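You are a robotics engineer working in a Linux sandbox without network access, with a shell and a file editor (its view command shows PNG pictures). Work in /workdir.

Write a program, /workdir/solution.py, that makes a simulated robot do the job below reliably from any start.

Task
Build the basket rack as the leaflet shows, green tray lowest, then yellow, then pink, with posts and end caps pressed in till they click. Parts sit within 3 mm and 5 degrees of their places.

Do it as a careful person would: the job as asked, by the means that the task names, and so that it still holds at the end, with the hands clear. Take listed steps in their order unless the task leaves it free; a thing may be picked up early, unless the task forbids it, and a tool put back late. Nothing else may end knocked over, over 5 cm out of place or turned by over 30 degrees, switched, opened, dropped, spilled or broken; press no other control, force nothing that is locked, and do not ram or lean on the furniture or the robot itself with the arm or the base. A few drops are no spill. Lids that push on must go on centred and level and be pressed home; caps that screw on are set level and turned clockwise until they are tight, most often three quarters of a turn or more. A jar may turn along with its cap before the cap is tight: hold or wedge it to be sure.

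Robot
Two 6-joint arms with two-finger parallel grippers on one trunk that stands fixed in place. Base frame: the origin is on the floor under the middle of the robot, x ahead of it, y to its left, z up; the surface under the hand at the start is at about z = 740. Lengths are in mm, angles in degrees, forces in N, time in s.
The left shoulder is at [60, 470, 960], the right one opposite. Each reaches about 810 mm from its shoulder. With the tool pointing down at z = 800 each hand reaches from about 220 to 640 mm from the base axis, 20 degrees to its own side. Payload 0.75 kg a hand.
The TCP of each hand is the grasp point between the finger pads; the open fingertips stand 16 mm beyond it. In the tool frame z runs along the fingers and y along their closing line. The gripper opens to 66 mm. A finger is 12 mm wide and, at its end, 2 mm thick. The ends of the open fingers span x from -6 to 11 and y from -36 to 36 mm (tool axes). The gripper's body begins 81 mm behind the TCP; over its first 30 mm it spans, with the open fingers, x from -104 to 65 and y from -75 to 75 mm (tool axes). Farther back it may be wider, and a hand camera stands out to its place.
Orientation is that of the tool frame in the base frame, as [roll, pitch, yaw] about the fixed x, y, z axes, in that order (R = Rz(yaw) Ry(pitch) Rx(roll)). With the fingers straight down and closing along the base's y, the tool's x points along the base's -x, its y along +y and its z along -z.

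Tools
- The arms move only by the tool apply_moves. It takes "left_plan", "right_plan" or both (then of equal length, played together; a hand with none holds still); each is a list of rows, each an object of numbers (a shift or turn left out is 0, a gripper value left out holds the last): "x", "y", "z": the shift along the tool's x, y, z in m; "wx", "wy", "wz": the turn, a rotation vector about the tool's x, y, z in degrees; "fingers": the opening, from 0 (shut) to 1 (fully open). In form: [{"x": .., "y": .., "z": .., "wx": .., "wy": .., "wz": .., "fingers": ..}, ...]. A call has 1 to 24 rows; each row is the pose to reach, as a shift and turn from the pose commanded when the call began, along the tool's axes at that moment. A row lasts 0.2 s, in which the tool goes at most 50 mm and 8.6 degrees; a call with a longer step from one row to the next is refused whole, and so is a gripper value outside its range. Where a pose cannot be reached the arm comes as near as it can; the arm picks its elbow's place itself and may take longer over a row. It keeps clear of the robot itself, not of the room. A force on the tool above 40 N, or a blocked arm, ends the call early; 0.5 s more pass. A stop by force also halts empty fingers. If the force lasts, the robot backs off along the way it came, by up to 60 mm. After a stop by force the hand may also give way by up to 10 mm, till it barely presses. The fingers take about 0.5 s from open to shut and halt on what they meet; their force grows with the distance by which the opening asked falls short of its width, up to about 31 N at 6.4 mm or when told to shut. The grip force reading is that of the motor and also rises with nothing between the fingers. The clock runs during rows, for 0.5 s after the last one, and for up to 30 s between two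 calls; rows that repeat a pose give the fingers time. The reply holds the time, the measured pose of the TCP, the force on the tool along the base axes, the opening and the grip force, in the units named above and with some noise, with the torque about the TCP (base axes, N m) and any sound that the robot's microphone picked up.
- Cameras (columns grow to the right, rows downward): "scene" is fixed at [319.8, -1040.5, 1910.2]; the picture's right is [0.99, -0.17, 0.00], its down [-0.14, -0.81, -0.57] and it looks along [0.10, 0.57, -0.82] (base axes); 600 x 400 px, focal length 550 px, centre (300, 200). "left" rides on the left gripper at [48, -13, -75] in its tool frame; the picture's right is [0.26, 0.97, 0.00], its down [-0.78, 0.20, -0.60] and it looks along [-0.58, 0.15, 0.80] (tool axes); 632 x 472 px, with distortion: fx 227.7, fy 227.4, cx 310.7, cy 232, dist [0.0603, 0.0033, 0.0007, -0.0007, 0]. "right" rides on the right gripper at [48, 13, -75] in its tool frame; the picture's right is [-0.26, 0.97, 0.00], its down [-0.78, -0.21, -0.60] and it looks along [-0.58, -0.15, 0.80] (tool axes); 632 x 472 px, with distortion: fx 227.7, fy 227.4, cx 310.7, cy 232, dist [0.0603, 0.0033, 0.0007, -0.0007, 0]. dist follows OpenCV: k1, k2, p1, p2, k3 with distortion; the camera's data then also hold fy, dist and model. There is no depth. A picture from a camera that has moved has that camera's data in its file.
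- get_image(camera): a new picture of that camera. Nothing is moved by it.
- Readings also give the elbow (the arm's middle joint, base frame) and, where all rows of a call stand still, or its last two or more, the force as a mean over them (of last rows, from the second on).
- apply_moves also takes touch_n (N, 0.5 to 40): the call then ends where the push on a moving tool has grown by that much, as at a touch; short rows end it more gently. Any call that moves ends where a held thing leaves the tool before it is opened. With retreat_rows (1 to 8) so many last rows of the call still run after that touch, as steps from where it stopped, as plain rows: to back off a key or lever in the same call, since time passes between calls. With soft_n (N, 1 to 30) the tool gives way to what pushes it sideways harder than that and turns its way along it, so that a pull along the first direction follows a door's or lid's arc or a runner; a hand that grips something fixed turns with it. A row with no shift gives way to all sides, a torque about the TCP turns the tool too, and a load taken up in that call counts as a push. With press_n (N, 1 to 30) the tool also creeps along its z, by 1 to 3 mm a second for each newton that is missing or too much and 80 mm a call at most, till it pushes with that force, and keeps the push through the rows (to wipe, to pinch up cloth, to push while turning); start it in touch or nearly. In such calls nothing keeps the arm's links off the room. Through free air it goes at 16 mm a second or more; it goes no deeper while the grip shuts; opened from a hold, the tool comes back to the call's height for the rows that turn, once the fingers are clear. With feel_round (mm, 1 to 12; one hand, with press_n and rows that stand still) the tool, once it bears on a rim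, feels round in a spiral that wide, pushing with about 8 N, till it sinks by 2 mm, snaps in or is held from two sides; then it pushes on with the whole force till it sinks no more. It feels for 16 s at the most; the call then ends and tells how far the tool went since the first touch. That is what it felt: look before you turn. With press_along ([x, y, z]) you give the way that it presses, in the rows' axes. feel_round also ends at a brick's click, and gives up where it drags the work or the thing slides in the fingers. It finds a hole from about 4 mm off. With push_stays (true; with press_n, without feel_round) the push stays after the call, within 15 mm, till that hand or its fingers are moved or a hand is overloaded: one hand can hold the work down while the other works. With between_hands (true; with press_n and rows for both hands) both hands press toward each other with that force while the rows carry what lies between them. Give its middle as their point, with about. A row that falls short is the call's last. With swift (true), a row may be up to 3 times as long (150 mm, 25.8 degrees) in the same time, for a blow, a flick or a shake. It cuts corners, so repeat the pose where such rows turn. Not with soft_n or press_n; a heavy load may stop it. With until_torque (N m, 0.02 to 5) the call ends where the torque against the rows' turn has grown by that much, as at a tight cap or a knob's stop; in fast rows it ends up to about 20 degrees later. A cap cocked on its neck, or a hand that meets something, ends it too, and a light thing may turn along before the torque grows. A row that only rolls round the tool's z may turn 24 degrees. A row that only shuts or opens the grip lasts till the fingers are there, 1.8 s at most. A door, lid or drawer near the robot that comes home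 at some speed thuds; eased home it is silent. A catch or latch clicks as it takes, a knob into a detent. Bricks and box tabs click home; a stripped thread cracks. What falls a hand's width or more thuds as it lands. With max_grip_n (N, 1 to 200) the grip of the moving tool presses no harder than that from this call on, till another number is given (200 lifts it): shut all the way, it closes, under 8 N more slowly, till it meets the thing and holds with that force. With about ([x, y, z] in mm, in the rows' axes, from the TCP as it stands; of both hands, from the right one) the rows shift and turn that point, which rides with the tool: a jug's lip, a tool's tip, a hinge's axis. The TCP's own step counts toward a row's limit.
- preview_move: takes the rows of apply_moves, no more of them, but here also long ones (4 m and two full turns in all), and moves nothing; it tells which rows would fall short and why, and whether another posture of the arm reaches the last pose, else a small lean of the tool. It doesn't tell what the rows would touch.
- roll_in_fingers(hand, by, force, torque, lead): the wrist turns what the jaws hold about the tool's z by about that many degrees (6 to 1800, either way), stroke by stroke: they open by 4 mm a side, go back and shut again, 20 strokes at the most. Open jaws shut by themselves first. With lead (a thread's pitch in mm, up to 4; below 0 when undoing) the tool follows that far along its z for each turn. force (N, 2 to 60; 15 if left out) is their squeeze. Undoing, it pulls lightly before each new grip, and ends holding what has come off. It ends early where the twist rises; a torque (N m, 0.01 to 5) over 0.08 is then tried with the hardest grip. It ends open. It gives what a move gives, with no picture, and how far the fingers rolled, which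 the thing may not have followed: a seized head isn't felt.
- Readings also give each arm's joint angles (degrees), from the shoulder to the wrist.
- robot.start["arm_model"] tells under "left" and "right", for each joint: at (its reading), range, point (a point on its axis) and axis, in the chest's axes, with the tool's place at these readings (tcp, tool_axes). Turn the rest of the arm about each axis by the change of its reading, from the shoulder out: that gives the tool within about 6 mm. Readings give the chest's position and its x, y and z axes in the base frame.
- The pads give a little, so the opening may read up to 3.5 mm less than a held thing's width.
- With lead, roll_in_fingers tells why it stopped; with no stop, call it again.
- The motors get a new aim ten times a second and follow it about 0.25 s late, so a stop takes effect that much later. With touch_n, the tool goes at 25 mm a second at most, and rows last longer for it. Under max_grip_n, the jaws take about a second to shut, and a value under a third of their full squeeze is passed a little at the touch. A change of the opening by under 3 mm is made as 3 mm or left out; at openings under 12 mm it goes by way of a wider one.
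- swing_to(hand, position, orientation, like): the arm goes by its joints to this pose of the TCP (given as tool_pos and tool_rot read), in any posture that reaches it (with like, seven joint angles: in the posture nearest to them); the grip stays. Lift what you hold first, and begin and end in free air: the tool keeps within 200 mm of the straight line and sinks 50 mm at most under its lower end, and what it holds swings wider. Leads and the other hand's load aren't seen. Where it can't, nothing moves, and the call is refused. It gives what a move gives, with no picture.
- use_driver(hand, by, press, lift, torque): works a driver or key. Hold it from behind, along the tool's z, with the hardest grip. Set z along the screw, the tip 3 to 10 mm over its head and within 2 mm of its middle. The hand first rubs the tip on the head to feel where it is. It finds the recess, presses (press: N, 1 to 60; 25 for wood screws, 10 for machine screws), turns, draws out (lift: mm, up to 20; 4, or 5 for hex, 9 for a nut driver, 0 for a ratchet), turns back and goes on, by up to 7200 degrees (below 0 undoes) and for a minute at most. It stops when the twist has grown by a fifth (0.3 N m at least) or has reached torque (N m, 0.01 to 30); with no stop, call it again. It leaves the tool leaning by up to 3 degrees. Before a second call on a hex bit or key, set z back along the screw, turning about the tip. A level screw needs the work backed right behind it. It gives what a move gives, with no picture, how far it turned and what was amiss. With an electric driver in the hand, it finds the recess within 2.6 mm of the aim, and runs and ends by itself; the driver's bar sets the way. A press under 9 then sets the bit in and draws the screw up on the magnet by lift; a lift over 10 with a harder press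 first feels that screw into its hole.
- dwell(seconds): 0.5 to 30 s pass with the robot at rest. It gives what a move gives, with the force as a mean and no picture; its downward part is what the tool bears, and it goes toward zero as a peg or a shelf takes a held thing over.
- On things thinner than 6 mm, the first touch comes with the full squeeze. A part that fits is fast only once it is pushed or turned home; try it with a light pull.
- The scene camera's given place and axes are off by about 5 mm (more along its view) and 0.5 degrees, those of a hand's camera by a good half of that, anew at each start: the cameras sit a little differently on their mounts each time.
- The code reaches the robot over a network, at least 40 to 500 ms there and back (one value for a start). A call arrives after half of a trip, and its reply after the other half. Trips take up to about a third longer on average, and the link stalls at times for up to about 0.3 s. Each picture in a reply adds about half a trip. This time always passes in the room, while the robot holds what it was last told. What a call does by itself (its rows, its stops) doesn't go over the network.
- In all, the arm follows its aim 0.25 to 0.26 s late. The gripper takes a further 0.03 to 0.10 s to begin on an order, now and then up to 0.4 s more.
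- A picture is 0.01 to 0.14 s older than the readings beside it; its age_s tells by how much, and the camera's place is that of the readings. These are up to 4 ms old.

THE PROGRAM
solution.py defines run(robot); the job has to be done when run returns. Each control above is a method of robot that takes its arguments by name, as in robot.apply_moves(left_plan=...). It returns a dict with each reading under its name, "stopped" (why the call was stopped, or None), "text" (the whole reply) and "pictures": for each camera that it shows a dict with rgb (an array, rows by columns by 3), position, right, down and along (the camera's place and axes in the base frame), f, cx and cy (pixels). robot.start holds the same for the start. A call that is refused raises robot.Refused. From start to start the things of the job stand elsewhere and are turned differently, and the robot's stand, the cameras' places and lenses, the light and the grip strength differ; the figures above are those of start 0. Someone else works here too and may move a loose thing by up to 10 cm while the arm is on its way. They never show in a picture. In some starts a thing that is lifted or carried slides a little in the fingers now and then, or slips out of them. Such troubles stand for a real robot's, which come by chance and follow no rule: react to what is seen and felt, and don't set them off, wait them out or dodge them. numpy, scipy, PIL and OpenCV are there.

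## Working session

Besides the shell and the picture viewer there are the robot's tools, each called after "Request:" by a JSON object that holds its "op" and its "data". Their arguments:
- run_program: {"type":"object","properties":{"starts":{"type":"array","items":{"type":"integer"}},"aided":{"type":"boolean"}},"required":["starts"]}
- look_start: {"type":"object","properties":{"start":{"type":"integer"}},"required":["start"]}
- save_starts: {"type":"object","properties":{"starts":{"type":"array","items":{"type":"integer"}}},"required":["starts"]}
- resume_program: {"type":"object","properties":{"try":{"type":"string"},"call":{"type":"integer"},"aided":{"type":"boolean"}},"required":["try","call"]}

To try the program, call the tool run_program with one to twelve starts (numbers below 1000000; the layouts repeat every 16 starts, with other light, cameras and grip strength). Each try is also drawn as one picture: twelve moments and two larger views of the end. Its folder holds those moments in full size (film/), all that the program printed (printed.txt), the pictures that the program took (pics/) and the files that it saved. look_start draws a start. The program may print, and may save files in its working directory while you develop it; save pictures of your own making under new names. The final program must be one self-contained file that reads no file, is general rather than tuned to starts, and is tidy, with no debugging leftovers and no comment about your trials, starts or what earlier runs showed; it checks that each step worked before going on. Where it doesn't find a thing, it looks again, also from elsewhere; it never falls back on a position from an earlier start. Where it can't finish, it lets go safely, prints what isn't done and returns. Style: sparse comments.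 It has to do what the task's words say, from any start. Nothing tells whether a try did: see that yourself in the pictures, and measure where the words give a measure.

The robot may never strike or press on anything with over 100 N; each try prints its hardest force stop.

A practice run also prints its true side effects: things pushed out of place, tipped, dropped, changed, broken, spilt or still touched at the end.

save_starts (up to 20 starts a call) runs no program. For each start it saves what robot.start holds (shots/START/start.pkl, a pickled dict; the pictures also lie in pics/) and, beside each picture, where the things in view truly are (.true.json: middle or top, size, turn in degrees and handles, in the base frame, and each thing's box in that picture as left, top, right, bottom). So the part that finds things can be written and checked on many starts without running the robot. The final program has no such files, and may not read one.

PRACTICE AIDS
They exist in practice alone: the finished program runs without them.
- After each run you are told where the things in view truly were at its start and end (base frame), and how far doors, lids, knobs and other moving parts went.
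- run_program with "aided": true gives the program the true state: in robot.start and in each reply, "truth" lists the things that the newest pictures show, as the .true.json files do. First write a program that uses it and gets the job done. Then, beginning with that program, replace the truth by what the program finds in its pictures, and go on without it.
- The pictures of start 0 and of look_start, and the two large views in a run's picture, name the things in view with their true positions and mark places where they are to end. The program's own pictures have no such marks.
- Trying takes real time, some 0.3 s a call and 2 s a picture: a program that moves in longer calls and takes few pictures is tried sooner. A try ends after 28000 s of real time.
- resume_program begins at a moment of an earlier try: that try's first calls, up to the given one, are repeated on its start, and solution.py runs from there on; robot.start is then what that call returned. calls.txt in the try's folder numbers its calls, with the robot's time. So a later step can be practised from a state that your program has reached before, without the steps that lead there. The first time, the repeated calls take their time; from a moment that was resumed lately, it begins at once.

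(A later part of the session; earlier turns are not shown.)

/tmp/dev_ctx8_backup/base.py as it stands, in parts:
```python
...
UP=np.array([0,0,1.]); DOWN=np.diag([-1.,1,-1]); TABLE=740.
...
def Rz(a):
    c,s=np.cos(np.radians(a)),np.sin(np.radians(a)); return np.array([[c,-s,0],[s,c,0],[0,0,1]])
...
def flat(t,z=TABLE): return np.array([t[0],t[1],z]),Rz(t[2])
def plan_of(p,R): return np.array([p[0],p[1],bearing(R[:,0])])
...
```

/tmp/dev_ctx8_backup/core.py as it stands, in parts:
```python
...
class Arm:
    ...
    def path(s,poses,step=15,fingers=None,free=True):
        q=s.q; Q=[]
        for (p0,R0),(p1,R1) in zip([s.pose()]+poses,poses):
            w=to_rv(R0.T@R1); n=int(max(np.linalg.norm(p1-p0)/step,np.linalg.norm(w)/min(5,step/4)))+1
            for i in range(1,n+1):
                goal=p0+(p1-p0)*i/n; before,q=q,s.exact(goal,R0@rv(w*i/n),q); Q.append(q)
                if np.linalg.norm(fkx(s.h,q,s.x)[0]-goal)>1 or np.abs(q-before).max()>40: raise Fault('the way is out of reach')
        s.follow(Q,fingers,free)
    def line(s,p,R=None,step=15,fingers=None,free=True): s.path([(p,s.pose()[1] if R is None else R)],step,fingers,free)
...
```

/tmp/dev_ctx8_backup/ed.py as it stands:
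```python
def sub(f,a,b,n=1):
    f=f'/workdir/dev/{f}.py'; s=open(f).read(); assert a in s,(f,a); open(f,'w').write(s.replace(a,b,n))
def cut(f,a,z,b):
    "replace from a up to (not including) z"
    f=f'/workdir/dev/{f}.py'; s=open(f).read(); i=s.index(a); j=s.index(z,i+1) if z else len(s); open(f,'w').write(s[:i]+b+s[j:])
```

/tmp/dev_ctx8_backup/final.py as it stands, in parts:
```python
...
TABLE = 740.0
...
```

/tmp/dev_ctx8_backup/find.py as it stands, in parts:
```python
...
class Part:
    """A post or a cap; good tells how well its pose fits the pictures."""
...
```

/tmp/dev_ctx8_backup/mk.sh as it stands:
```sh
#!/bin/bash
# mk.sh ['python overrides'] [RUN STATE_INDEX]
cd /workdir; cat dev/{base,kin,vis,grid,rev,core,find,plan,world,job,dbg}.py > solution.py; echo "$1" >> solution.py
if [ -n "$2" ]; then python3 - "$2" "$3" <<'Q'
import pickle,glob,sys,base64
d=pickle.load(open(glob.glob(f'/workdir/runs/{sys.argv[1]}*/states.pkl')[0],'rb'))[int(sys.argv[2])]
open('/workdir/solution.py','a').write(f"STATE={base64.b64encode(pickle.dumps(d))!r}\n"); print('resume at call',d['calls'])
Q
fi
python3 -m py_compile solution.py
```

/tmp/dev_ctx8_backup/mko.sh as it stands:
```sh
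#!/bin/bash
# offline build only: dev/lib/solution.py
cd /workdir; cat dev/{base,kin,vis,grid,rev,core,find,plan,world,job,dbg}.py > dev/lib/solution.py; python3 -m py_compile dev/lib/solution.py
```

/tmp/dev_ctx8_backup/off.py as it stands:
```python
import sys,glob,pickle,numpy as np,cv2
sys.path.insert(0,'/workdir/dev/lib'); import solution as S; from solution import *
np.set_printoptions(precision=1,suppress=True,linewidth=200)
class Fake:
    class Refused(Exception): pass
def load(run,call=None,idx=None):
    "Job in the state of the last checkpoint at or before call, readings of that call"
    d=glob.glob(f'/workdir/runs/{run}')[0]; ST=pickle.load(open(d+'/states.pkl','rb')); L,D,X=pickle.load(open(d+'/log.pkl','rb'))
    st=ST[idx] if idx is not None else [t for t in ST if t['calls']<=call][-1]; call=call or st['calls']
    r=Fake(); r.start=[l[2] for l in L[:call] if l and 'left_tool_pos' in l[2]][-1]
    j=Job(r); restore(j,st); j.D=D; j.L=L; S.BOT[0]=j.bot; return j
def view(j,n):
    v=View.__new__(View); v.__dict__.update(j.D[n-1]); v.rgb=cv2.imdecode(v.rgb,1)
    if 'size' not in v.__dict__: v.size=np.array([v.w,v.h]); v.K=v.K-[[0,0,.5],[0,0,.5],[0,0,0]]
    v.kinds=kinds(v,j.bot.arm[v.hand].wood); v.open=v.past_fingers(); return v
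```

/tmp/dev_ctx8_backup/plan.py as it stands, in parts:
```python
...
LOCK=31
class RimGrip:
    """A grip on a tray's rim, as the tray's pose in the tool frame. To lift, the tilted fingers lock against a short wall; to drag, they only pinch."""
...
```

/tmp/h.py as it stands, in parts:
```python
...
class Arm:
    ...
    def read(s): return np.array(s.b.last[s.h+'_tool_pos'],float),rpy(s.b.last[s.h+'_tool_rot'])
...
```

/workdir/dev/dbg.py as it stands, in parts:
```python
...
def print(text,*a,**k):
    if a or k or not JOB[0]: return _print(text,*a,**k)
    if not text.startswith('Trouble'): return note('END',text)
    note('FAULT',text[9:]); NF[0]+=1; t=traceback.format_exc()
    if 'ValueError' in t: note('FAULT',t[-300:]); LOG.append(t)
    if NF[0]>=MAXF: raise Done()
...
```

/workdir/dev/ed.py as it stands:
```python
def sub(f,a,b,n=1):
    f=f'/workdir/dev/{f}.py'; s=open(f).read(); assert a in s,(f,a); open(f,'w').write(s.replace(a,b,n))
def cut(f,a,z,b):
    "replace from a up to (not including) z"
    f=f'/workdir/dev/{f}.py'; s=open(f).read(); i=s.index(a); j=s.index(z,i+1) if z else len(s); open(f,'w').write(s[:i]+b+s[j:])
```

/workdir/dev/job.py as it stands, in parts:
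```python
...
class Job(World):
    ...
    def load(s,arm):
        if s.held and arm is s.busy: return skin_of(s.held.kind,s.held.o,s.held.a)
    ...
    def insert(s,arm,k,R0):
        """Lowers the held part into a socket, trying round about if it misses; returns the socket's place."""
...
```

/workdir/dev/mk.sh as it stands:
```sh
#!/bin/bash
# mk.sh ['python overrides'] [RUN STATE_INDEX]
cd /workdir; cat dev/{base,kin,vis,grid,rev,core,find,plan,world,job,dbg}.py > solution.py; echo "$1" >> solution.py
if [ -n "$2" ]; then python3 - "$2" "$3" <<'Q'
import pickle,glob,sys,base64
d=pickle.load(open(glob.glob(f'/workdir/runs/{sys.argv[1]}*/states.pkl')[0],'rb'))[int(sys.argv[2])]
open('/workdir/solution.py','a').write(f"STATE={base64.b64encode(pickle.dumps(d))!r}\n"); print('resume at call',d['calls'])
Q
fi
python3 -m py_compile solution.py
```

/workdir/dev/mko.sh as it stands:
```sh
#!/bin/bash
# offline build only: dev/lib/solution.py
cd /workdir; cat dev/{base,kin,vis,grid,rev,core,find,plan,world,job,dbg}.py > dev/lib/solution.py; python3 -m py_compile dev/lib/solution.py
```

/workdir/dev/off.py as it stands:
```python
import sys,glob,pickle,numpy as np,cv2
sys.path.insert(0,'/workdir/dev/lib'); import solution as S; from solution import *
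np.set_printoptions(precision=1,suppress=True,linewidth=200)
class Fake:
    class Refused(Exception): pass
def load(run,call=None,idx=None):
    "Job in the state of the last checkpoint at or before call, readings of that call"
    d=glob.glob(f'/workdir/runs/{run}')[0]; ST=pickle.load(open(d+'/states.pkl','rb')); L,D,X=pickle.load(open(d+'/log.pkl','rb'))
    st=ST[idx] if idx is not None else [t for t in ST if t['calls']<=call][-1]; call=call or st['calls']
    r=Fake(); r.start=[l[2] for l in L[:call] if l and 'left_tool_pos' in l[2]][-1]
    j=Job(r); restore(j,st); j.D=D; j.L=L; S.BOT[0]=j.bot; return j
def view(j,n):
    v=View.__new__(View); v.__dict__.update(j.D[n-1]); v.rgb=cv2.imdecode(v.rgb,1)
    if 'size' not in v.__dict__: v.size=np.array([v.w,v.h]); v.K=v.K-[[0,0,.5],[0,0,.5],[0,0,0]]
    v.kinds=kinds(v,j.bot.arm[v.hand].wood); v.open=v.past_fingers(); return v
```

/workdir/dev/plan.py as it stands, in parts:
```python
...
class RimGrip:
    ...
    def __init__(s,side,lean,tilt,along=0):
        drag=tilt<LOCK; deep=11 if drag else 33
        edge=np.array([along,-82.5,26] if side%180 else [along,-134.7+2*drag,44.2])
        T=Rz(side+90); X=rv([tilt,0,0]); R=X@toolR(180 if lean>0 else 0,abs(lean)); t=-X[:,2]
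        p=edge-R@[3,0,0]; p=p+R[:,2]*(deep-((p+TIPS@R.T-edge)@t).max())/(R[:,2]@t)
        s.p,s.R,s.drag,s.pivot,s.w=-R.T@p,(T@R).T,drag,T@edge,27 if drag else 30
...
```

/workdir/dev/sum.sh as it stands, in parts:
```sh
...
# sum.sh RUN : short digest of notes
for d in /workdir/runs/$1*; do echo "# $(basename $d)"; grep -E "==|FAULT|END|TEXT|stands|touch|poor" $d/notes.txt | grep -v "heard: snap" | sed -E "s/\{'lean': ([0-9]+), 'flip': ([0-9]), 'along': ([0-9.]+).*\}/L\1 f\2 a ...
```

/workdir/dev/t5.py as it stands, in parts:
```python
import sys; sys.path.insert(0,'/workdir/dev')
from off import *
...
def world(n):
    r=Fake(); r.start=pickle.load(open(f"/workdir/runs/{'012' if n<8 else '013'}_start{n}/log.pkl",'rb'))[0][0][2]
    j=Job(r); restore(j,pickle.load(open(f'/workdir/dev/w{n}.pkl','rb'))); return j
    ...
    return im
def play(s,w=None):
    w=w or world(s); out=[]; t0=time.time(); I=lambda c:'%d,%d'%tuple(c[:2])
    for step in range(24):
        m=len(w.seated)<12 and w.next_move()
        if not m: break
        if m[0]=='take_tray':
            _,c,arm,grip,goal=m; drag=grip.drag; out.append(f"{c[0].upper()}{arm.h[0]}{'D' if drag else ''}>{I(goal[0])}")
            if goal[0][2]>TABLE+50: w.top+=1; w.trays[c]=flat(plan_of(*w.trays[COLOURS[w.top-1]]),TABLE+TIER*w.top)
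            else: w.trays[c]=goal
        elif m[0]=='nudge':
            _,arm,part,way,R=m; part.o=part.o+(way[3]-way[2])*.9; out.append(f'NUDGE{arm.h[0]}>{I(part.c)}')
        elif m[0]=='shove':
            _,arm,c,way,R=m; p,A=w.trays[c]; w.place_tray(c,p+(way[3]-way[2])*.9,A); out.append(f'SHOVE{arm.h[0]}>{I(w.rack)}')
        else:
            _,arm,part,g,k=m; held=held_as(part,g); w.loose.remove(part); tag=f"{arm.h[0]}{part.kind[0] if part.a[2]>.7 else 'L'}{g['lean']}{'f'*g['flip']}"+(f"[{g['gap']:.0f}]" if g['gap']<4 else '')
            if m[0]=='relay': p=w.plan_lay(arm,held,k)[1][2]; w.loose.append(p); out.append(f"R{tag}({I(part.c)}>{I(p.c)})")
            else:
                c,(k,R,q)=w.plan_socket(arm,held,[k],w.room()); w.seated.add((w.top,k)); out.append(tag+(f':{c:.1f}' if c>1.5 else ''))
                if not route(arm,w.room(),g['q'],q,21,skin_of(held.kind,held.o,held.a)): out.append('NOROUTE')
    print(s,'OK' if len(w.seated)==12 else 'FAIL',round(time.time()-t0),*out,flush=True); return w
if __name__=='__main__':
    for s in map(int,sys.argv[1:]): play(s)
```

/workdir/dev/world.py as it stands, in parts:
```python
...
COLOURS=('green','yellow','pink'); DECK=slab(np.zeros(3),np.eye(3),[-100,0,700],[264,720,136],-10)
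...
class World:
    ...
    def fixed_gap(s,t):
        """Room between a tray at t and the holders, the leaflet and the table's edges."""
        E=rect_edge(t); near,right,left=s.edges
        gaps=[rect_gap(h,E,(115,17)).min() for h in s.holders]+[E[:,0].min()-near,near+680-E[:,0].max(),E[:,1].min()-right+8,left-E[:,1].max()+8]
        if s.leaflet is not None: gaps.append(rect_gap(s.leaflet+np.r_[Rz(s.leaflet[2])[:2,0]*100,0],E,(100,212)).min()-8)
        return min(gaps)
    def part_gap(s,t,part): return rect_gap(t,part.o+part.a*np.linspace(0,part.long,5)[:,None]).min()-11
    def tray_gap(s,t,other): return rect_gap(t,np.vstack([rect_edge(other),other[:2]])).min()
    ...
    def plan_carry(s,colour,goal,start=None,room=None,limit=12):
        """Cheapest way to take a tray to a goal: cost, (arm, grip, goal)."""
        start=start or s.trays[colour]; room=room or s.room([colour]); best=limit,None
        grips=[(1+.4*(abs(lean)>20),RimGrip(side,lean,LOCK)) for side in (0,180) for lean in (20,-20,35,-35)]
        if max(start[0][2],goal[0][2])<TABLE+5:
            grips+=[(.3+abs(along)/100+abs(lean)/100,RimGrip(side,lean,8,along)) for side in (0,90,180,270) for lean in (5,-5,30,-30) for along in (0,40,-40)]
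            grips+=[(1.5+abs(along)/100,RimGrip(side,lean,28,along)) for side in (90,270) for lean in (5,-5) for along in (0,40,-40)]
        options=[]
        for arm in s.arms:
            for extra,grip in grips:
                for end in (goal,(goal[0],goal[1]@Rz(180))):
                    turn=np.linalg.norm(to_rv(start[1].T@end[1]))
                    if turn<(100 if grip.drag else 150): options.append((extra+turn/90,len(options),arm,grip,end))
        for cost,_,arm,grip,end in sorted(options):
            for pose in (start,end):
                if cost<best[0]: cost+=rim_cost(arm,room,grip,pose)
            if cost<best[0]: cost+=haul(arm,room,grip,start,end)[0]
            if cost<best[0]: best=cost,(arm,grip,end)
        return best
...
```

```bash
cd /workdir; python3 - <<'E'
import pickle,numpy as np
np.set_printoptions(precision=0,suppress=True)
S=pickle.load(open('runs/036_start36/states.pkl','rb'))
pl=lambda p,R:np.array([*p[:2],np.degrees(np.arctan2(R[1,0],R[0,0]))])
for s in S: print(s['calls'],len(s['seated']),*[pl(*s['trays'][c]) for c in ('green','yellow','pink')])
E
grep -E '==' runs/036_start36/notes.txt | sed -E "s/\{'lean': ([0-9]+), 'flip': ([0-9]), 'along': ([0-9.]+).*\}/L\1 f\2 a\3/" | cut -c1-100 | tail -16
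```

```text
41 0 [ 612. -161.   95.] [617. 179.  98.] [ 634. -549.   96.]
56 0 [ 612. -161.   95.] [616. 278.  90.] [ 634. -549.   96.]
68 0 [ 612. -161.   95.] [546. 297.  89.] [ 634. -549.   96.]
83 0 [603. -12.  89.] [546. 297.  89.] [ 634. -549.   96.]
109 1 [604. -12.  89.] [546. 297.  89.] [ 634. -549.   96.]
138 2 [603. -12.  89.] [546. 297.  89.] [ 634. -549.   96.]
164 3 [604. -13.  89.] [546. 297.  89.] [ 634. -549.   96.]
213 4 [602. -14.  89.] [546. 297.  89.] [ 634. -549.   96.]
283 4 [589. -20.  85.] [588. -21.  84.] [ 634. -549.   96.]
302 4 [589. -20.  85.] [588. -21.  84.] [ 634. -549.   96.]
331 5 [588. -21.  84.] [588. -21.  84.] [ 634. -549.   96.]
359 6 [588. -22.  84.] [588. -22.  84.] [ 634. -549.   96.]
394 7 [589. -22.  84.] [589. -22.  84.] [ 634. -549.   96.]
423 8 [588. -22.  84.] [588. -22.  84.] [ 634. -549.   96.]
439 8 [588. -22.  84.] [588. -22.  84.] [ 592. -522.   91.]
484 8 [588. -21.  84.] [588. -21.  84.] [588. -21.  84.]
511 9 [588. -22.  84.] [588. -22.  84.] [588. -22.  84.]
538 10 [587. -21.  84.] [587. -21.  84.] [587. -21.  84.]
563 11 [587. -21.  84.] [587. -21.  84.] [587. -21.  84.]
590 12 [587. -24.  84.] [587. -24.  84.] [587. -24.  84.]
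83/30 == fetch left post [411.8 16.7 786.9] [0. -0. 1.] L62 f0 a60 2
109/35 == fetch right post [482.6 64.7 751.5] [-0. -1. 0.] L60 f0 a44 0
138/40 == fetch left post [410.8 -38.6 787.2] [0. 0. 1.] L45 f0 a68 3
164/45 == fetch right post [414.1 -339.1 786.7] [-0. 0. 1.] L45 f0 a68 1
213/53 == tray yellow left [134.7 -0. 44.2] [601.9 -14.4 882.3]
283/83 == relay right post [360.7 -250. 751.2] [-0.4 -0.9 0.] L90 f0 a58 left
302/88 == fetch left post [349.8 -21.4 750.3] [0.2 1. 0.] L68 f0 a58 2
331/93 == fetch right post [447.7 -464.5 750.6] [-0.9 -0.5 -0.] L60 f0 a58 0
359/98 == fetch right post [415.8 -139.6 750.8] [1. -0.3 0.] L90 f1 a58 3
394/104 == fetch right post [469.3 -182.4 750.9] [0. 1. -0.] L112 f1 a58 1
423/109 == tray pink right drag [132.7 -0. 44.2] [589.2 -519.2 740.]
439/112 == tray pink right [-134.7 0. 44.2] [587.7 -22.2 992.6]
484/131 == fetch left cap [436.8 146.7 751.1] [0. 0. 1.] L55 f0 a8.75 2
511/136 == fetch right cap [377. -621.3 750.9] [0. 0. 1.] L45 f0 a8.75 0
538/141 == fetch left cap [369.7 141.1 750.5] [0. 0. 1.] L45 f0 a8.75 3
563/146 == fetch right cap [454.8 -576. 751.8] [-0. 0. 1.] L45 f0 a8.75 1
```

```bash
cd /workdir; awk -F/ '$1>=213 && $1<=284' runs/036_start36/notes.txt | grep -v 'grid' | cut -c1-130; sed -n 1,140p runs/035_start36/calls.txt | awk '{printf "%s:%s%s ", $1,$2,substr($4,1,1)}' | cut -c1-1500
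```

```text
213/53 == tray yellow left [134.7 -0. 44.2] [601.9 -14.4 882.3]
224/56 rim 8.7 [0.3 -0.4 0.1]
226/57 carried [-0.3 -0.3 0.]
228/58 carried [-0.1 -0.1 0.]
230/59 carried [-0.3 -0.1 0.]
232/60 carried [0. -0.1 -0.]
234/61 carried [0.1 0. 0.]
235/62 legs [-2. -1.5 28.1] [-2.5 -1.5 26.7] [-2.5 1. -0.3]
237/63 legs [-0.8 -1.2 24.6] [-1.2 -1.2 22.2] [1. 0.3 0.9]
240/64 legs [0.4 0.9 20.7] [0.6 0.9 15.5] [4.5 -1.4 -2.4]
242/65 legs [0.7 0.2 19.6] [2.1 0.3 10.] [-6.2 4.9 0.8]
244/66 legs [0.4 0.6 17.4] [1. 0.9 3.4] [7. -4. -2.1]
246/67 legs [-0.5 -0.3 9.3] [-0.5 -0.2 5.] [3.3 -1.5 -0.5]
248/68 legs [-0.7 -0.2 8.4] [0.3 -0.1 3.2] [8.3 -5.1 -2.7]
250/69 legs [-0.7 0.2 8.2] [-0.9 0.2 3.5] [8.2 -4.8 -2.2]
252/70 legs [-0.7 -0.6 24.6] [-1.7 -0.5 21.2] [-0.8 -0.7 -3.9]
256/71 legs [-0.9 0.2 19.] [0.2 0.2 14.2] [-4.3 2.2 -1.5]
258/72 legs [1.3 -0.6 20.] [1.9 -0.4 10.] [-6.9 5. -0.2]
260/73 legs [-0.6 -0.4 17.5] [-0. -0.2 5.3] [8.5 -4.6 -1.6]
262/74 legs [-0.5 -0.4 7.5] [-0.3 -0.4 5.] [4.3 -2.7 2.7]
264/75 legs [-1.3 -0.5 8.7] [-5.5 -0.1 4.4] [3.7 -2.1 -1.9]
266/76 legs [-0.7 -1.2 7.9] [-5.5 -0.8 3.9] [7.8 -4.5 -2.2]
268/77 legs [-1.1 -0.6 24.6] [-2. -0.5 22.7] [-0.2 -0.3 -4.7]
271/78 legs [-0.5 -0.3 19.5] [0.1 -0.4 15.9] [2.1 -1.4 0.8]
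273/79 legs [0.2 0.2 15.4] [-0.4 0.7 0.] [-6.5 4.2 -1.3]
275/80 legs [0.2 -2. 11.3] [-0.1 -1.9 4.8] [1.2 -0.7 -0.4]
277/81 legs [-0.6 -1.8 4.5] [-1.3 -1.7 -0.2] [7.9 -4.5 -2.7]
279/82 legs [-0.8 -1.5 -0.] [-1.7 -1.5 -0.2] [4.9 -3. -0.8]
283/83 put [588.1 -21.3 850.2] [-0.1 -0.1 84.3]
283/83 == relay right post [360.7 -250. 751.2] [-0.4 -0.9 0.] {'lean': 90, 'flip': 0, 'along': 58, 'deep': 8.5, 'w': 34, 'aside': 
1:3.9a 2:6.7a 3:6.9g 4:8.8a 5:9.0g 6:11.2a 7:11.3g 8:13.1a 9:13.2g 10:15.0a 11:15.1g 12:17.1a 13:17.2g 14:19.9a 15:20.1g 16:23.6a 17:23.8g 18:29.4a 19:30.4a 20:30.6g 21:32.6a 22:32.8g 23:38.0a 24:38.1g 25:43.1a 26:45.9a 27:46.1g 28:47.8a 29:48.0g 30:49.9a 31:50.1g 32:54.3a 33:54.4g 34:57.2a 35:57.3g 36:62.7a 37:62.8g 38:65.2a 39:65.3g 40:70.3a 41:70.4g 42:89.9a 43:90.0g 44:91.5a 45:92.6a 46:92.7g 47:94.2a 48:95.2a 49:96.7a 50:97.8a 51:98.9a 52:100.1a 53:102.6a 54:103.9a 55:106.2a 56:107.6a 57:107.8g 58:110.0a 59:110.4g 60:112.0a 61:113.1a 62:113.3g 63:114.7a 64:116.6a 65:118.5a 66:118.7g 67:120.5a 68:120.6g 69:122.4a 70:122.5g 71:127.7a 72:127.8g 73:129.5a 74:130.6a 75:130.7g 76:132.2a 77:133.7a 78:134.7a 79:135.9a 80:137.2a 81:139.6a 82:140.9a 83:143.2a 84:144.7a 85:144.8g 86:147.9a 87:152.2a 88:152.4g 89:154.1a 90:155.1a 91:155.3g 92:156.7a 93:157.8a 94:159.5a 95:160.5a 96:161.8a 97:164.7a 98:166.0a 99:168.3a 100:169.8a 101:169.9g 102:175.5a 103:181.2a 104:182.3a 105:182.4g 106:184.0a 107:184.2g 108:185.6a 109:187.0a 110:188.1a 111:189.4a 112:191.2a 113:191.4g 114:194.6a 115:196.5a 116:197.7a 117:197.9g 118:199.1a 119:199.3g 120:200.5a 121:203.4a 122:204.4a 123:205.7a 124:207.0a 125:208.2a 126:210.1a 127:216.2a 128:221.3a 129:221.4g 130:222.9a 131:223.1g 132:224.6a 133:225.6a 134:227.3a 135:228.4a 136:229.4a 137:230.7a 138:232.6a 139:236.5a 140:236.7g 
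```

```bash
cd /workdir; python3 - <<'E'
import cv2,glob,numpy as np
f=sorted(glob.glob('/workdir/runs/035_start36/film/*'))
ims=[]
for i in (3,4,5,11):
    im=cv2.resize(cv2.imread(f[i])[90:200,260:380],None,fx=4,fy=4,interpolation=cv2.INTER_CUBIC)
    for x in range(0,480,80): cv2.line(im,(x,0),(x,440),(255,255,0),1)
    for y in range(0,440,80): cv2.line(im,(0,y),(480,y),(255,255,0),1)
    ims.append(im)
cv2.imwrite('/workdir/v/a.png',np.vstack([np.hstack(ims[:2]),np.hstack(ims[2:])]))
E
for d in runs/02[6-9]_* runs/03[0-6]_*; do [ -f $d/notes.txt ] && echo -n "$(basename $d|sed s/_start/_/):$(awk '/== tray/{if(n)printf n" ";n=0} / legs /{n++} END{if(n)printf n}' $d/notes.txt); "; done
```

```text
026_1:8 10; 026_3:10 14; 026_4:10; 026_6:9 8; 026_8:10 16 ; 028_11:7 7; 028_2:8; 028_7:16 8; 028_9:22 6; 029_0:7 7; 029_12:7; 029_13:7 7; 029_14:8; 030_12:11 17; 030_13:8 7; 030_14:7 7; 030_15:12 11; 030_16:9 7; 031_17:8 ; 031_18:9 7; 031_19:; 031_20:13 5 ; 032_18:8 7; 032_19:7; 032_21:8 7; 032_22:6; 033_23:7 12; 033_24:12 20; 033_25:7 7; 033_26:7 13; 033_27:16 7; 036_21:9 9; 036_24:8 8; 036_26:; 036_36:21 8; 
```

View /workdir/v/a.png

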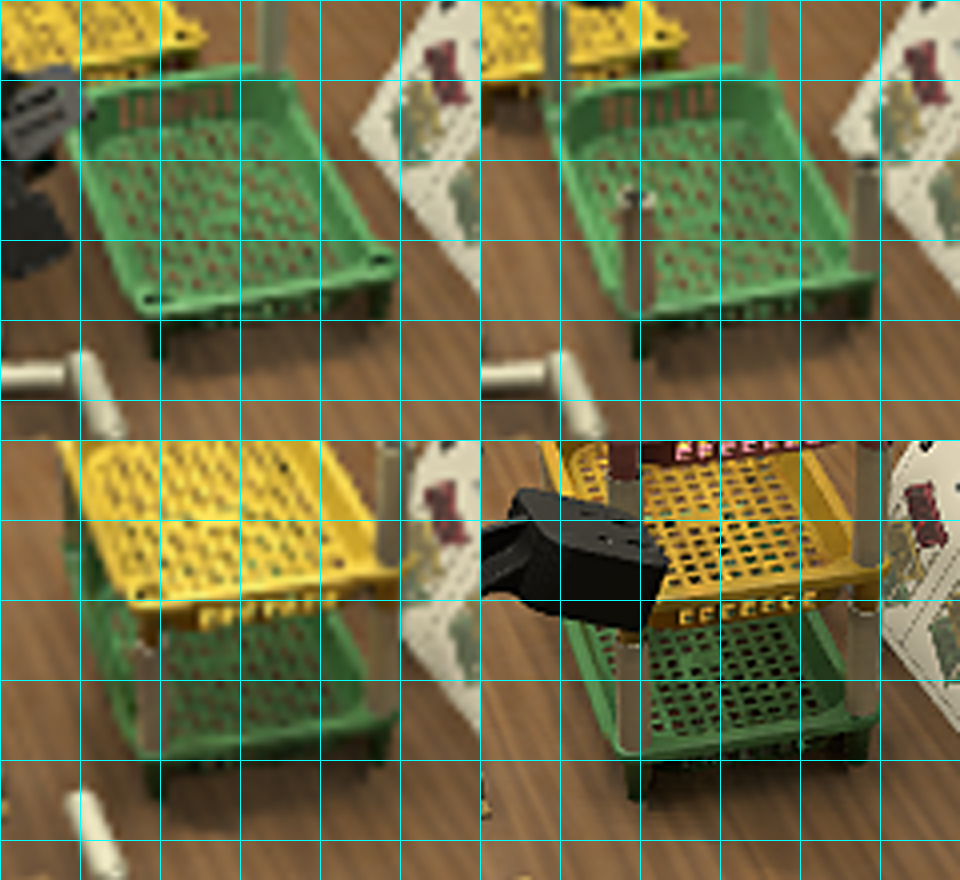

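```bash
cd /workdir; python3 - <<'E'
import glob,re
for d in sorted(glob.glob('runs/03[036]_*')):
    try: L=open(d+'/notes.txt').read().split('\n')
    except: continue
    out=[];cur=''
    for l in L:
        if '== tray' in l:
            if cur: out.append(cur); cur=''
        m=re.search(r'legs \[(.*?)\] \[(.*?)\]',l)
        if m:
            n,f=[[float(x) for x in g.split()] for g in m.groups()]
            if f[2]<13: cur+=f' {n[2]:.0f}/{f[2]:.0f}'
            elif f[2]>19 and cur and cur[-1]!='|': cur+=' |'
    if cur: out.append(cur)
    for c in out: print(d[5:].replace('start',''),c)
E
```

```text
030_12  19/12 18/10 18/10 18/10 | 15/0 7/0 -0/-1
030_12  18/10 17/10 17/10 | 18/10 18/10 17/10 | 18/10 15/1 5/0 -0/1
030_13  19/10 17/3 10/7 8/1 1/2
030_13  15/1 6/2 0/1
030_14  18/10 16/2 6/-0 -0/0
030_14  19/12 20/9 17/2 6/2 0/2
030_15  19/12 19/12 19/11 | 19/10 16/1 7/1 0/0
030_15  19/12 17/12 18/11 | 15/0 6/0 0/0
030_16  20/12 19/12 18/4 10/7 6/2 1/1
030_16  19/10 15/2 6/2 0/4
033_23  15/0 10/5 5/1 0/0
033_23  19/12 18/12 17/10 | 20/11 17/4 6/1 0/2
033_24  19/12 18/12 17/10 | 20/10 19/5 5/2 1/4
033_24  18/9 16/2 9/5 6/2 1/4 | 19/12 18/10 17/10 | 19/12 15/1 9/3 7/0 1/1
033_25  18/10 16/4 4/0 0/4
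033_25  19/10 15/3 7/3 -0/2
033_26  19/10 16/3 6/0 -0/0
033_26  16/4 8/3 6/3 1/4 | 16/2 7/1 2/1
033_27  19/12 17/12 16/2 7/4 8/3 7/4 | 20/12 16/3 8/5 6/2 2/2
033_27  20/11 16/2 8/3 0/1
036_21  19/13 17/12 16/5 8/6 7/5 1/3
036_21  20/12 18/6 17/3 8/3 6/2 0/1
036_24  20/12 17/11 16/4 6/3 1/3
036_24  18/12 14/1 10/6 7/4 0/3
036_36  20/10 17/3 9/5 8/3 8/4 | 20/10 18/5 8/5 9/4 8/4 | 15/0 11/5 4/-0 -0/-0
036_36  18/12 15/2 10/4 5/2 1/2
```

```bash
cd /workdir; python3 - <<'E'
import sys; sys.path.insert(0,'dev')
from ed import *
sub('t5',"def play(s,w=None):","def play(s,w=None,hook=None):")
sub('t5',"for step in range(24):","for step in range(34):")
sub('t5',"        if not m: break\n","        if not m: break\n        note_=hook and hook(w,m)\n        if note_: out.append(note_); continue\n")
E
cat > dev/t7.py <<'E'
import sys; sys.path.insert(0,'/workdir/dev')
from t5 import *
def case(n,colour,seed):
    w=world(n); dice=np.random.default_rng([n,COLOURS.index(colour),seed]); skip=[int(dice.integers(2))*(colour!='green')]; done=[]
    if n==15: w.loose.append(Part('post',np.array([412,-338,744.5]),UP)) if all(np.hypot(*(p.c[:2]-[412,-338]))>30 for p in w.loose) else w.loose.append(Part('post',np.array([412,-283,744.5]),UP))
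    def hook(w,m):
        if done or m[0]!='take_tray' or m[1]!=colour: return
        if skip[0] and m[4][0][2]<TABLE+50: skip[0]=0; return
        now=plan_of(*w.trays[colour]); done.append(1)
        for _ in range(200):
            t=now+np.r_[Rz(dice.uniform(0,360))[:2,0]*dice.uniform(40,100),dice.uniform(-10,10)]
            if min([w.fixed_gap(t)+6]+[w.tray_gap(t,plan_of(*w.trays[c])) for c in COLOURS if c!=colour]+[w.part_gap(t,p) for p in w.loose])>4:
                w.trays[colour]=flat(t); return '<<%s %d,%d,%d>>'%(colour[0],*t)
    print(colour[0],seed,end=' '); return play(n,w,hook)
if __name__=='__main__':
    for seed in map(int,sys.argv[2:]):
        for n in range(int(sys.argv[1]),16,2):
            for c in COLOURS: case(n,c,seed)
E
export OMP_NUM_THREADS=1 OPENBLAS_NUM_THREADS=1; (python3 dev/t7.py 0 0 1 > /tmp/a.txt 2>&1 &  python3 dev/t7.py 1 0 1 > /tmp/b.txt 2>&1; wait); cat /tmp/a.txt /tmp/b.txt | grep -c OK;  cat /tmp/a.txt /tmp/b.txt | grep -v OK | cut -c1-300
```

```text
95
y 1 3 FAIL 8 <<y 779,157,76>> rL68 rL90:5.2 lp45 rp45 SHOVEr>582,-107
```

```bash
cd /workdir; python3 - <<'E'
import sys; sys.path.insert(0,'dev')
from ed import *
sub('plan',"drag=tilt<LOCK;","drag=tilt!=LOCK;")
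sub('world',"grips+=[(1.5+abs(along)/100,RimGrip(side,lean,28,along)) for side in (90,270) for lean in (5,-5) for along in (0,40,-40)]",
 "grips+=[(tilt/18+abs(along)/100,RimGrip(side,lean,tilt,along)) for side in (90,270) for lean in (5,-5) for tilt in (28,45) for along in (0,40,-40)]")
E
dev/mko.sh; python3 - <<'E'
import sys; sys.path.insert(0,'/workdir/dev')
from t7 import *
print([plan_of(*world(n).trays['yellow'])[:2].round() for n in range(16)]); print([plan_of(*world(n).trays['pink'])[:2].round() for n in range(16)])
case(3,'yellow',1)
E
```

```text
[array([591., 182.]), array([610., 132.]), array([587., 155.]), array([707., 174.]), array([616., 179.]), array([599., 143.]), array([570., 170.]), array([570., 166.]), array([566., 188.]), array([584., 189.]), array([567., 160.]), array([602., 203.]), array([557., 105.]), array([623., 185.]), array([587., 200.]), array([596., 180.])]
[array([ 575., -477.]), array([ 511., -535.]), array([ 625., -518.]), array([ 588., -456.]), array([ 634., -548.]), array([ 588., -490.]), array([ 600., -488.]), array([ 579., -471.]), array([ 591., -495.]), array([ 749., -518.]), array([ 618., -506.]), array([ 564., -487.]), array([ 543., -558.]), array([ 792., -429.]), array([ 665., -554.]), array([ 600., -495.])]
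y 1 3 OK 6 <<y 779,157,76>> YlD>599,292 GrD>600,0 rL60 lp55 rp45 lp45 Yl>600,0 rp55 lL50[-1] rL68 rL68:2.4 Pr>600,0 rc55 lc55 rc45 lc45
```

```bash
cd /workdir; dev/mk.sh '
@wrap(RimGrip,"__init__")
def _(old,s,side,lean,tilt,along=0): old(s,side,lean,tilt,along); s.tilt=tilt
_rc=rim_cost
def rim_cost(arm,room,grip,pose): return _rc(arm,room,grip,pose) if grip.tilt==45 else np.inf
TODO=["yellow","pink","green"]
def nm(s):
    while TODO:
        c=TODO.pop(0); t=plan_of(*s.trays[c])
        for d in ([-110,100,0],[-100,0,0],[-50,60,0],[-40,0,0],[0,60,0],[0,-60,0],[30,0,0]):
            goal=np.r_[t[:2]+d[:2],t[2]-(t[2]+180)%180+90 if abs(t[2]%180-90)<25 else t[2]]
            m=s.fixed_gap(goal)>5 and s.plan_carry(c,flat(goal))[1]
            if m: note("FAULT test",c,t,goal,m[1].pivot); return "take_tray",c,*m
    raise Done()
Job.next_move=nm
'
```

```text
(no output)
```

Request:
{"op": "run_program", "data": {"starts": [3,9,13,14], "aided": true}}

```text
start 3: the program ran to its end; ended at 172 s after 91 calls; force stops 0; side effects: none; picture: runs/037_start3/film.png
truly, at the start (base frame, mm): basket tray middle [577.0, -162.0, 762.0], turned -89.0 degrees; basket tray middle [703.0, 163.0, 762.0], turned -100.0 degrees; basket tray middle [577.0, -464.0, 762.0], turned -88.0 degrees; rack post middle [412.0, 72.0, 786.0], turned -90.0 degrees; rack post middle [412.0, 17.0, 786.0], turned -90.0 degrees; rack post middle [370.0, -75.0, 751.0], turned 71.0 degrees; rack post middle [414.0, -154.0, 751.0], turned -110.0 degrees; rack post middle [461.0, -189.0, 751.0], turned 68.0 degrees; rack post middle [412.0, -283.0, 786.0], turned -90.0 degrees; rack post middle [412.0, -338.0, 786.0], turned -90.0 degrees; rack post middle [347.0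, -376.0, 751.0], turned 108.0 degrees; end cap middle [413.0, 175.0, 750.0], turned -111.0 degrees; end cap middle [385.0, 125.0, 750.0], turned 23.0 degrees; end cap middle [515.0, -657.0, 750.0], turned -62.0 degrees; end cap middle [332.0, -593.0, 750.0], turned 164.0 degrees; leaflet middle [806.0, -248.0, 873.0], turned -97.0 degrees
truly, at the end (base frame, mm): basket tray middle [606.0, -165.0, 762.0], turned -92.0 degrees; basket tray middle [599.0, 267.0, 762.0], turned -90.0 degrees; basket tray middle [537.0, -466.0, 762.0], turned -92.0 degrees; rack post middle [412.0, 72.0, 786.0], turned -90.0 degrees; rack post middle [412.0, 17.0, 786.0], turned -90.0 degrees; rack post middle [370.0, -75.0, 751.0], turned 71.0 degrees; rack post middle [414.0, -154.0, 751.0], turned -110.0 degrees; rack post middle [461.0, -189.0, 751.0], turned 68.0 degrees; rack post middle [412.0, -283.0, 786.0], turned -90.0 degrees; rack post middle [412.0, -338.0, 786.0], turned -90.0 degrees; rack post middle [347.0, -376.0, 751.0], turned 108.0 degrees; end cap middle [413.0, 175.0, 750.0], turned -111.0 degrees; end cap middle [385.0, 125.0, 750.0], turned 23.0 degrees; end cap middle [515.0, -657.0, 750.0], turned -62.0 degrees; end cap middle [332.0, -593.0, 750.0], turned 164.0 degrees
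41/19 FAULT test yellow [706.8 174. 80.5] [596.8 274. 90.] [-40. 82.5 26.]
56/22 FAULT test pink [588. -456. 92.3] [548. -456. 90.] [-40. 82.5 26.]
73/25 FAULT test green [584.2 -153.3 91.7] [614.2 -153.3 90.] [40. 82.5 26.]
91/28 END Not done: the green tray lacks 4 of its posts; the yellow tray is not on the rack; the yellow tray lacks 4 of 
91/28 END faults 0 cpu 19

start 9: the program ran to its end; ended at 169 s after 75 calls; force stops 0; side effects: none; picture: runs/037_start9/film.png
truly, at the start (base frame, mm): basket tray middle [606.0, -157.0, 762.0], turned -93.0 degrees; basket tray middle [583.0, 190.0, 762.0], turned -83.0 degrees; basket tray middle [751.0, -516.0, 762.0], turned -79.0 degrees; rack post middle [336.0, 132.0, 751.0], turned -83.0 degrees; rack post middle [412.0, 18.0, 786.0], turned -90.0 degrees; rack post middle [412.0, -37.0, 786.0], turned -90.0 degrees; rack post middle [420.0, -128.0, 754.0], turned -173.0 degrees; rack post middle [407.0, -164.0, 750.0], turned 124.0 degrees; rack post middle [412.0, -282.0, 786.0], turned -90.0 degrees; rack post middle [412.0, -337.0, 786.0], turned -90.0 degrees; rack post middle [522.0, -360.0, 751.0], turned -146.0 degrees; end cap middle [397.0, 204.0, 750.0], turned -94.0 degrees; end cap middle [447.0, 172.0, 750.0], turned -100.0 degrees; end cap middle [347.0, -429.0, 750.0], turned -88.0 degrees; end cap middle [400.0, -496.0, 750.0], turned 27.0 degrees
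truly, at the end (base frame, mm): basket tray middle [568.0, -158.0, 762.0], turned -90.0 degrees; basket tray middle [546.0, 191.0, 762.0], turned -89.0 degrees; basket tray middle [751.0, -516.0, 762.0], turned -79.0 degrees; rack post middle [336.0, 132.0, 751.0], turned -83.0 degrees; rack post middle [412.0, 18.0, 786.0], turned -90.0 degrees; rack post middle [412.0, -37.0, 786.0], turned -90.0 degrees; rack post middle [420.0, -128.0, 754.0], turned -173.0 degrees; rack post middle [407.0, -164.0, 750.0], turned 124.0 degrees; rack post middle [412.0, -282.0, 786.0], turned -90.0 degrees; rack post middle [412.0, -337.0, 786.0], turned -90.0 degrees; rack post middle [522.0, -360.0, 751.0], turned -146.0 degrees; end cap middle [397.0, 204.0, 750.0], turned -94.0 degrees; end cap middle [447.0, 172.0, 750.0], turned -100.0 degrees; end cap middle [347.0, -429.0, 750.0], turned -88.0 degrees; end cap middle [400.0, -496.0, 750.0], turned 27.0 degrees
41/19 FAULT test yellow [584. 189.1 96.3] [544. 189.1 90.] [40. 82.5 26.]
56/22 FAULT test green [605.2 -157.9 86.7] [565.2 -157.9 90.] [0. 82.5 26.]
75/25 END Not done: the green tray lacks 4 of its posts; the yellow tray is not on the rack; the yellow tray lacks 4 of 
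75/25 END faults 0 cpu 17

start 13: the program ran to its end; ended at 141 s after 74 calls; force stops 0; side effects: none; picture: runs/037_start13/film.png
truly, at the start (base frame, mm): basket tray middle [593.0, -139.0, 762.0], turned -90.0 degrees; basket tray middle [620.0, 188.0, 762.0], turned -88.0 degrees; basket tray middle [792.0, -424.0, 762.0], turned 88.0 degrees; rack post middle [454.0, 186.0, 751.0], turned 75.0 degrees; rack post middle [462.0, 67.0, 786.0], turned -90.0 degrees; rack post middle [462.0, 12.0, 786.0], turned -90.0 degrees; rack post middle [449.0, -104.0, 751.0], turned 77.0 degrees; rack post middle [462.0, -178.0, 786.0], turned -90.0 degrees; rack post middle [462.0, -233.0, 786.0], turned -90.0 degrees; rack post middle [425.0, -293.0, 751.0], turned -102.0 degrees; rack post middle [428.0, -491.0, 751.0], turned -93.0 degrees; end cap middle [389.0, 244.0, 750.0], turned -129.0 degrees; end cap middle [451.0, 209.0, 750.0], turned 21.0 degrees; end cap middle [540.0, -404.0, 750.0], turned -80.0 degrees; end cap middle [480.0, -463.0, 750.0], turned 25.0 degrees
truly, at the end (base frame, mm): basket tray middle [593.0, -139.0, 762.0], turned -90.0 degrees; basket tray middle [622.0, 249.0, 762.0], turned -90.0 degrees; basket tray middle [823.0, -420.0, 762.0], turned 91.0 degrees; rack post middle [454.0, 186.0, 751.0], turned 75.0 degrees; rack post middle [462.0, 67.0, 786.0], turned -90.0 degrees; rack post middle [462.0, 12.0, 786.0], turned -90.0 degrees; rack post middle [449.0, -104.0, 751.0], turned 77.0 degrees; rack post middle [462.0, -178.0, 786.0], turned -90.0 degrees; rack post middle [462.0, -233.0, 786.0], turned -90.0 degrees; rack post middle [425.0, -293.0, 751.0], turned -102.0 degrees; rack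 post middle [428.0, -491.0, 751.0], turned -93.0 degrees; end cap middle [389.0, 244.0, 750.0], turned -129.0 degrees; end cap middle [451.0, 209.0, 750.0], turned 21.0 degrees; end cap middle [540.0, -404.0, 750.0], turned -80.0 degrees; end cap middle [480.0, -463.0, 750.0], turned 25.0 degrees
41/19 FAULT test yellow [622.9 184.8 91.6] [622.9 244.8 90.] [0. 82.5 26.]
56/22 FAULT test pink [792.3 -429. 88.1] [822.3 -429. 90.] [40. 82.5 26.]
74/25 END Not done: the green tray lacks 4 of its posts; the yellow tray is not on the rack; the yellow tray lacks 4 of 
74/25 END faults 0 cpu 17

start 14: the program ran to its end; ended at 176 s after 83 calls; force stops 0; side effects: none; picture: runs/037_start14/film.png
truly, at the start (base frame, mm): basket tray middle [600.0, -178.0, 762.0], turned -94.0 degrees; basket tray middle [592.0, 196.0, 762.0], turned -94.0 degrees; basket tray middle [669.0, -556.0, 762.0], turned 5.0 degrees; rack post middle [350.0, -41.0, 751.0], turned 90.0 degrees; rack post middle [441.0, 25.0, 782.0], turned -67.0 degrees; rack post middle [412.0, -38.0, 786.0], turned -90.0 degrees; rack post middle [426.0, -141.0, 750.0], turned -85.0 degrees; rack post middle [426.0, -181.0, 750.0], turned 65.0 degrees; rack post middle [412.0, -283.0, 786.0], turned -90.0 degrees; rack post middle [467.0, -280.0, 751.0], turned 96.0 degrees; rack post middle [463.0, -518.0, 751.0], turned 179.0 degrees; end cap middle [367.0, 109.0, 750.0], turned -63.0 degrees; end cap middle [460.0, 160.0, 750.0], turned -95.0 degrees; end cap middle [480.0, -450.0, 750.0], turned -61.0 degrees; end cap middle [353.0, -499.0, 750.0], turned 10.0 degrees
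truly, at the end (base frame, mm): basket tray middle [602.0, -121.0, 762.0], turned -91.0 degrees; basket tray middle [485.0, 297.0, 762.0], turned -90.0 degrees; basket tray middle [570.0, -557.0, 762.0], turned 5.0 degrees; rack post middle [350.0, -41.0, 751.0], turned 90.0 degrees; rack post middle [426.0, -141.0, 750.0], turned -85.0 degrees; rack post middle [426.0, -181.0, 750.0], turned 65.0 degrees; rack post middle [412.0, -283.0, 786.0], turned -90.0 degrees; rack post middle [467.0, -280.0, 751.0], turned 96.0 degrees; rack post middle [404.0, -512.0, 751.0], turned -91.0 degrees; end cap middle [367.0, 109.0, 750.0], turned -63.0 degrees; end cap middle [480.0, -450.0, 750.0], turned -61.0 degrees; end cap middle [352.0, -498.0, 750.0], turned 9.0 degrees
41/19 FAULT test yellow [587.3 200.1 86.1] [477.3 300.1 90.] [0. 82.5 26.]
55/22 FAULT test pink [665.6 -553.3 5.1] [565.6 -553.3 5.1] [-40. 82.5 26.]
69/25 FAULT test green [595.4 -174.9 85.7] [595.4 -114.9 90.] [0. 82.5 26.]
83/28 END Not done: the green tray lacks 4 of its posts; the yellow tray is not on the rack; the yellow tray lacks 4 of 
83/28 END faults 0 cpu 17
```

```bash
cd /workdir; dev/mko.sh; python3 dev/tidy.py /workdir/dev/final.py; wc -l dev/final.py; diff dev/final_034.py dev/final.py
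```

```text
2652 dev/final.pyTraceback (most recent call last):
  File "/workdir/dev/tidy.py", line 39, in <module>
    for name in where.split(): rename(FN[name],old,new,name)
                               ~~~~~~^^^^^^^^^^^^^^^^^^^^^^^
  File "/workdir/dev/tidy.py", line 25, in rename
    hits=[(n,f) for n,f in N if getattr(n,f)==old]; assert hits,('none',where,old)
                                                           ^^^^
AssertionError: ('none', 'World.plan_nudge', 'Q')
```

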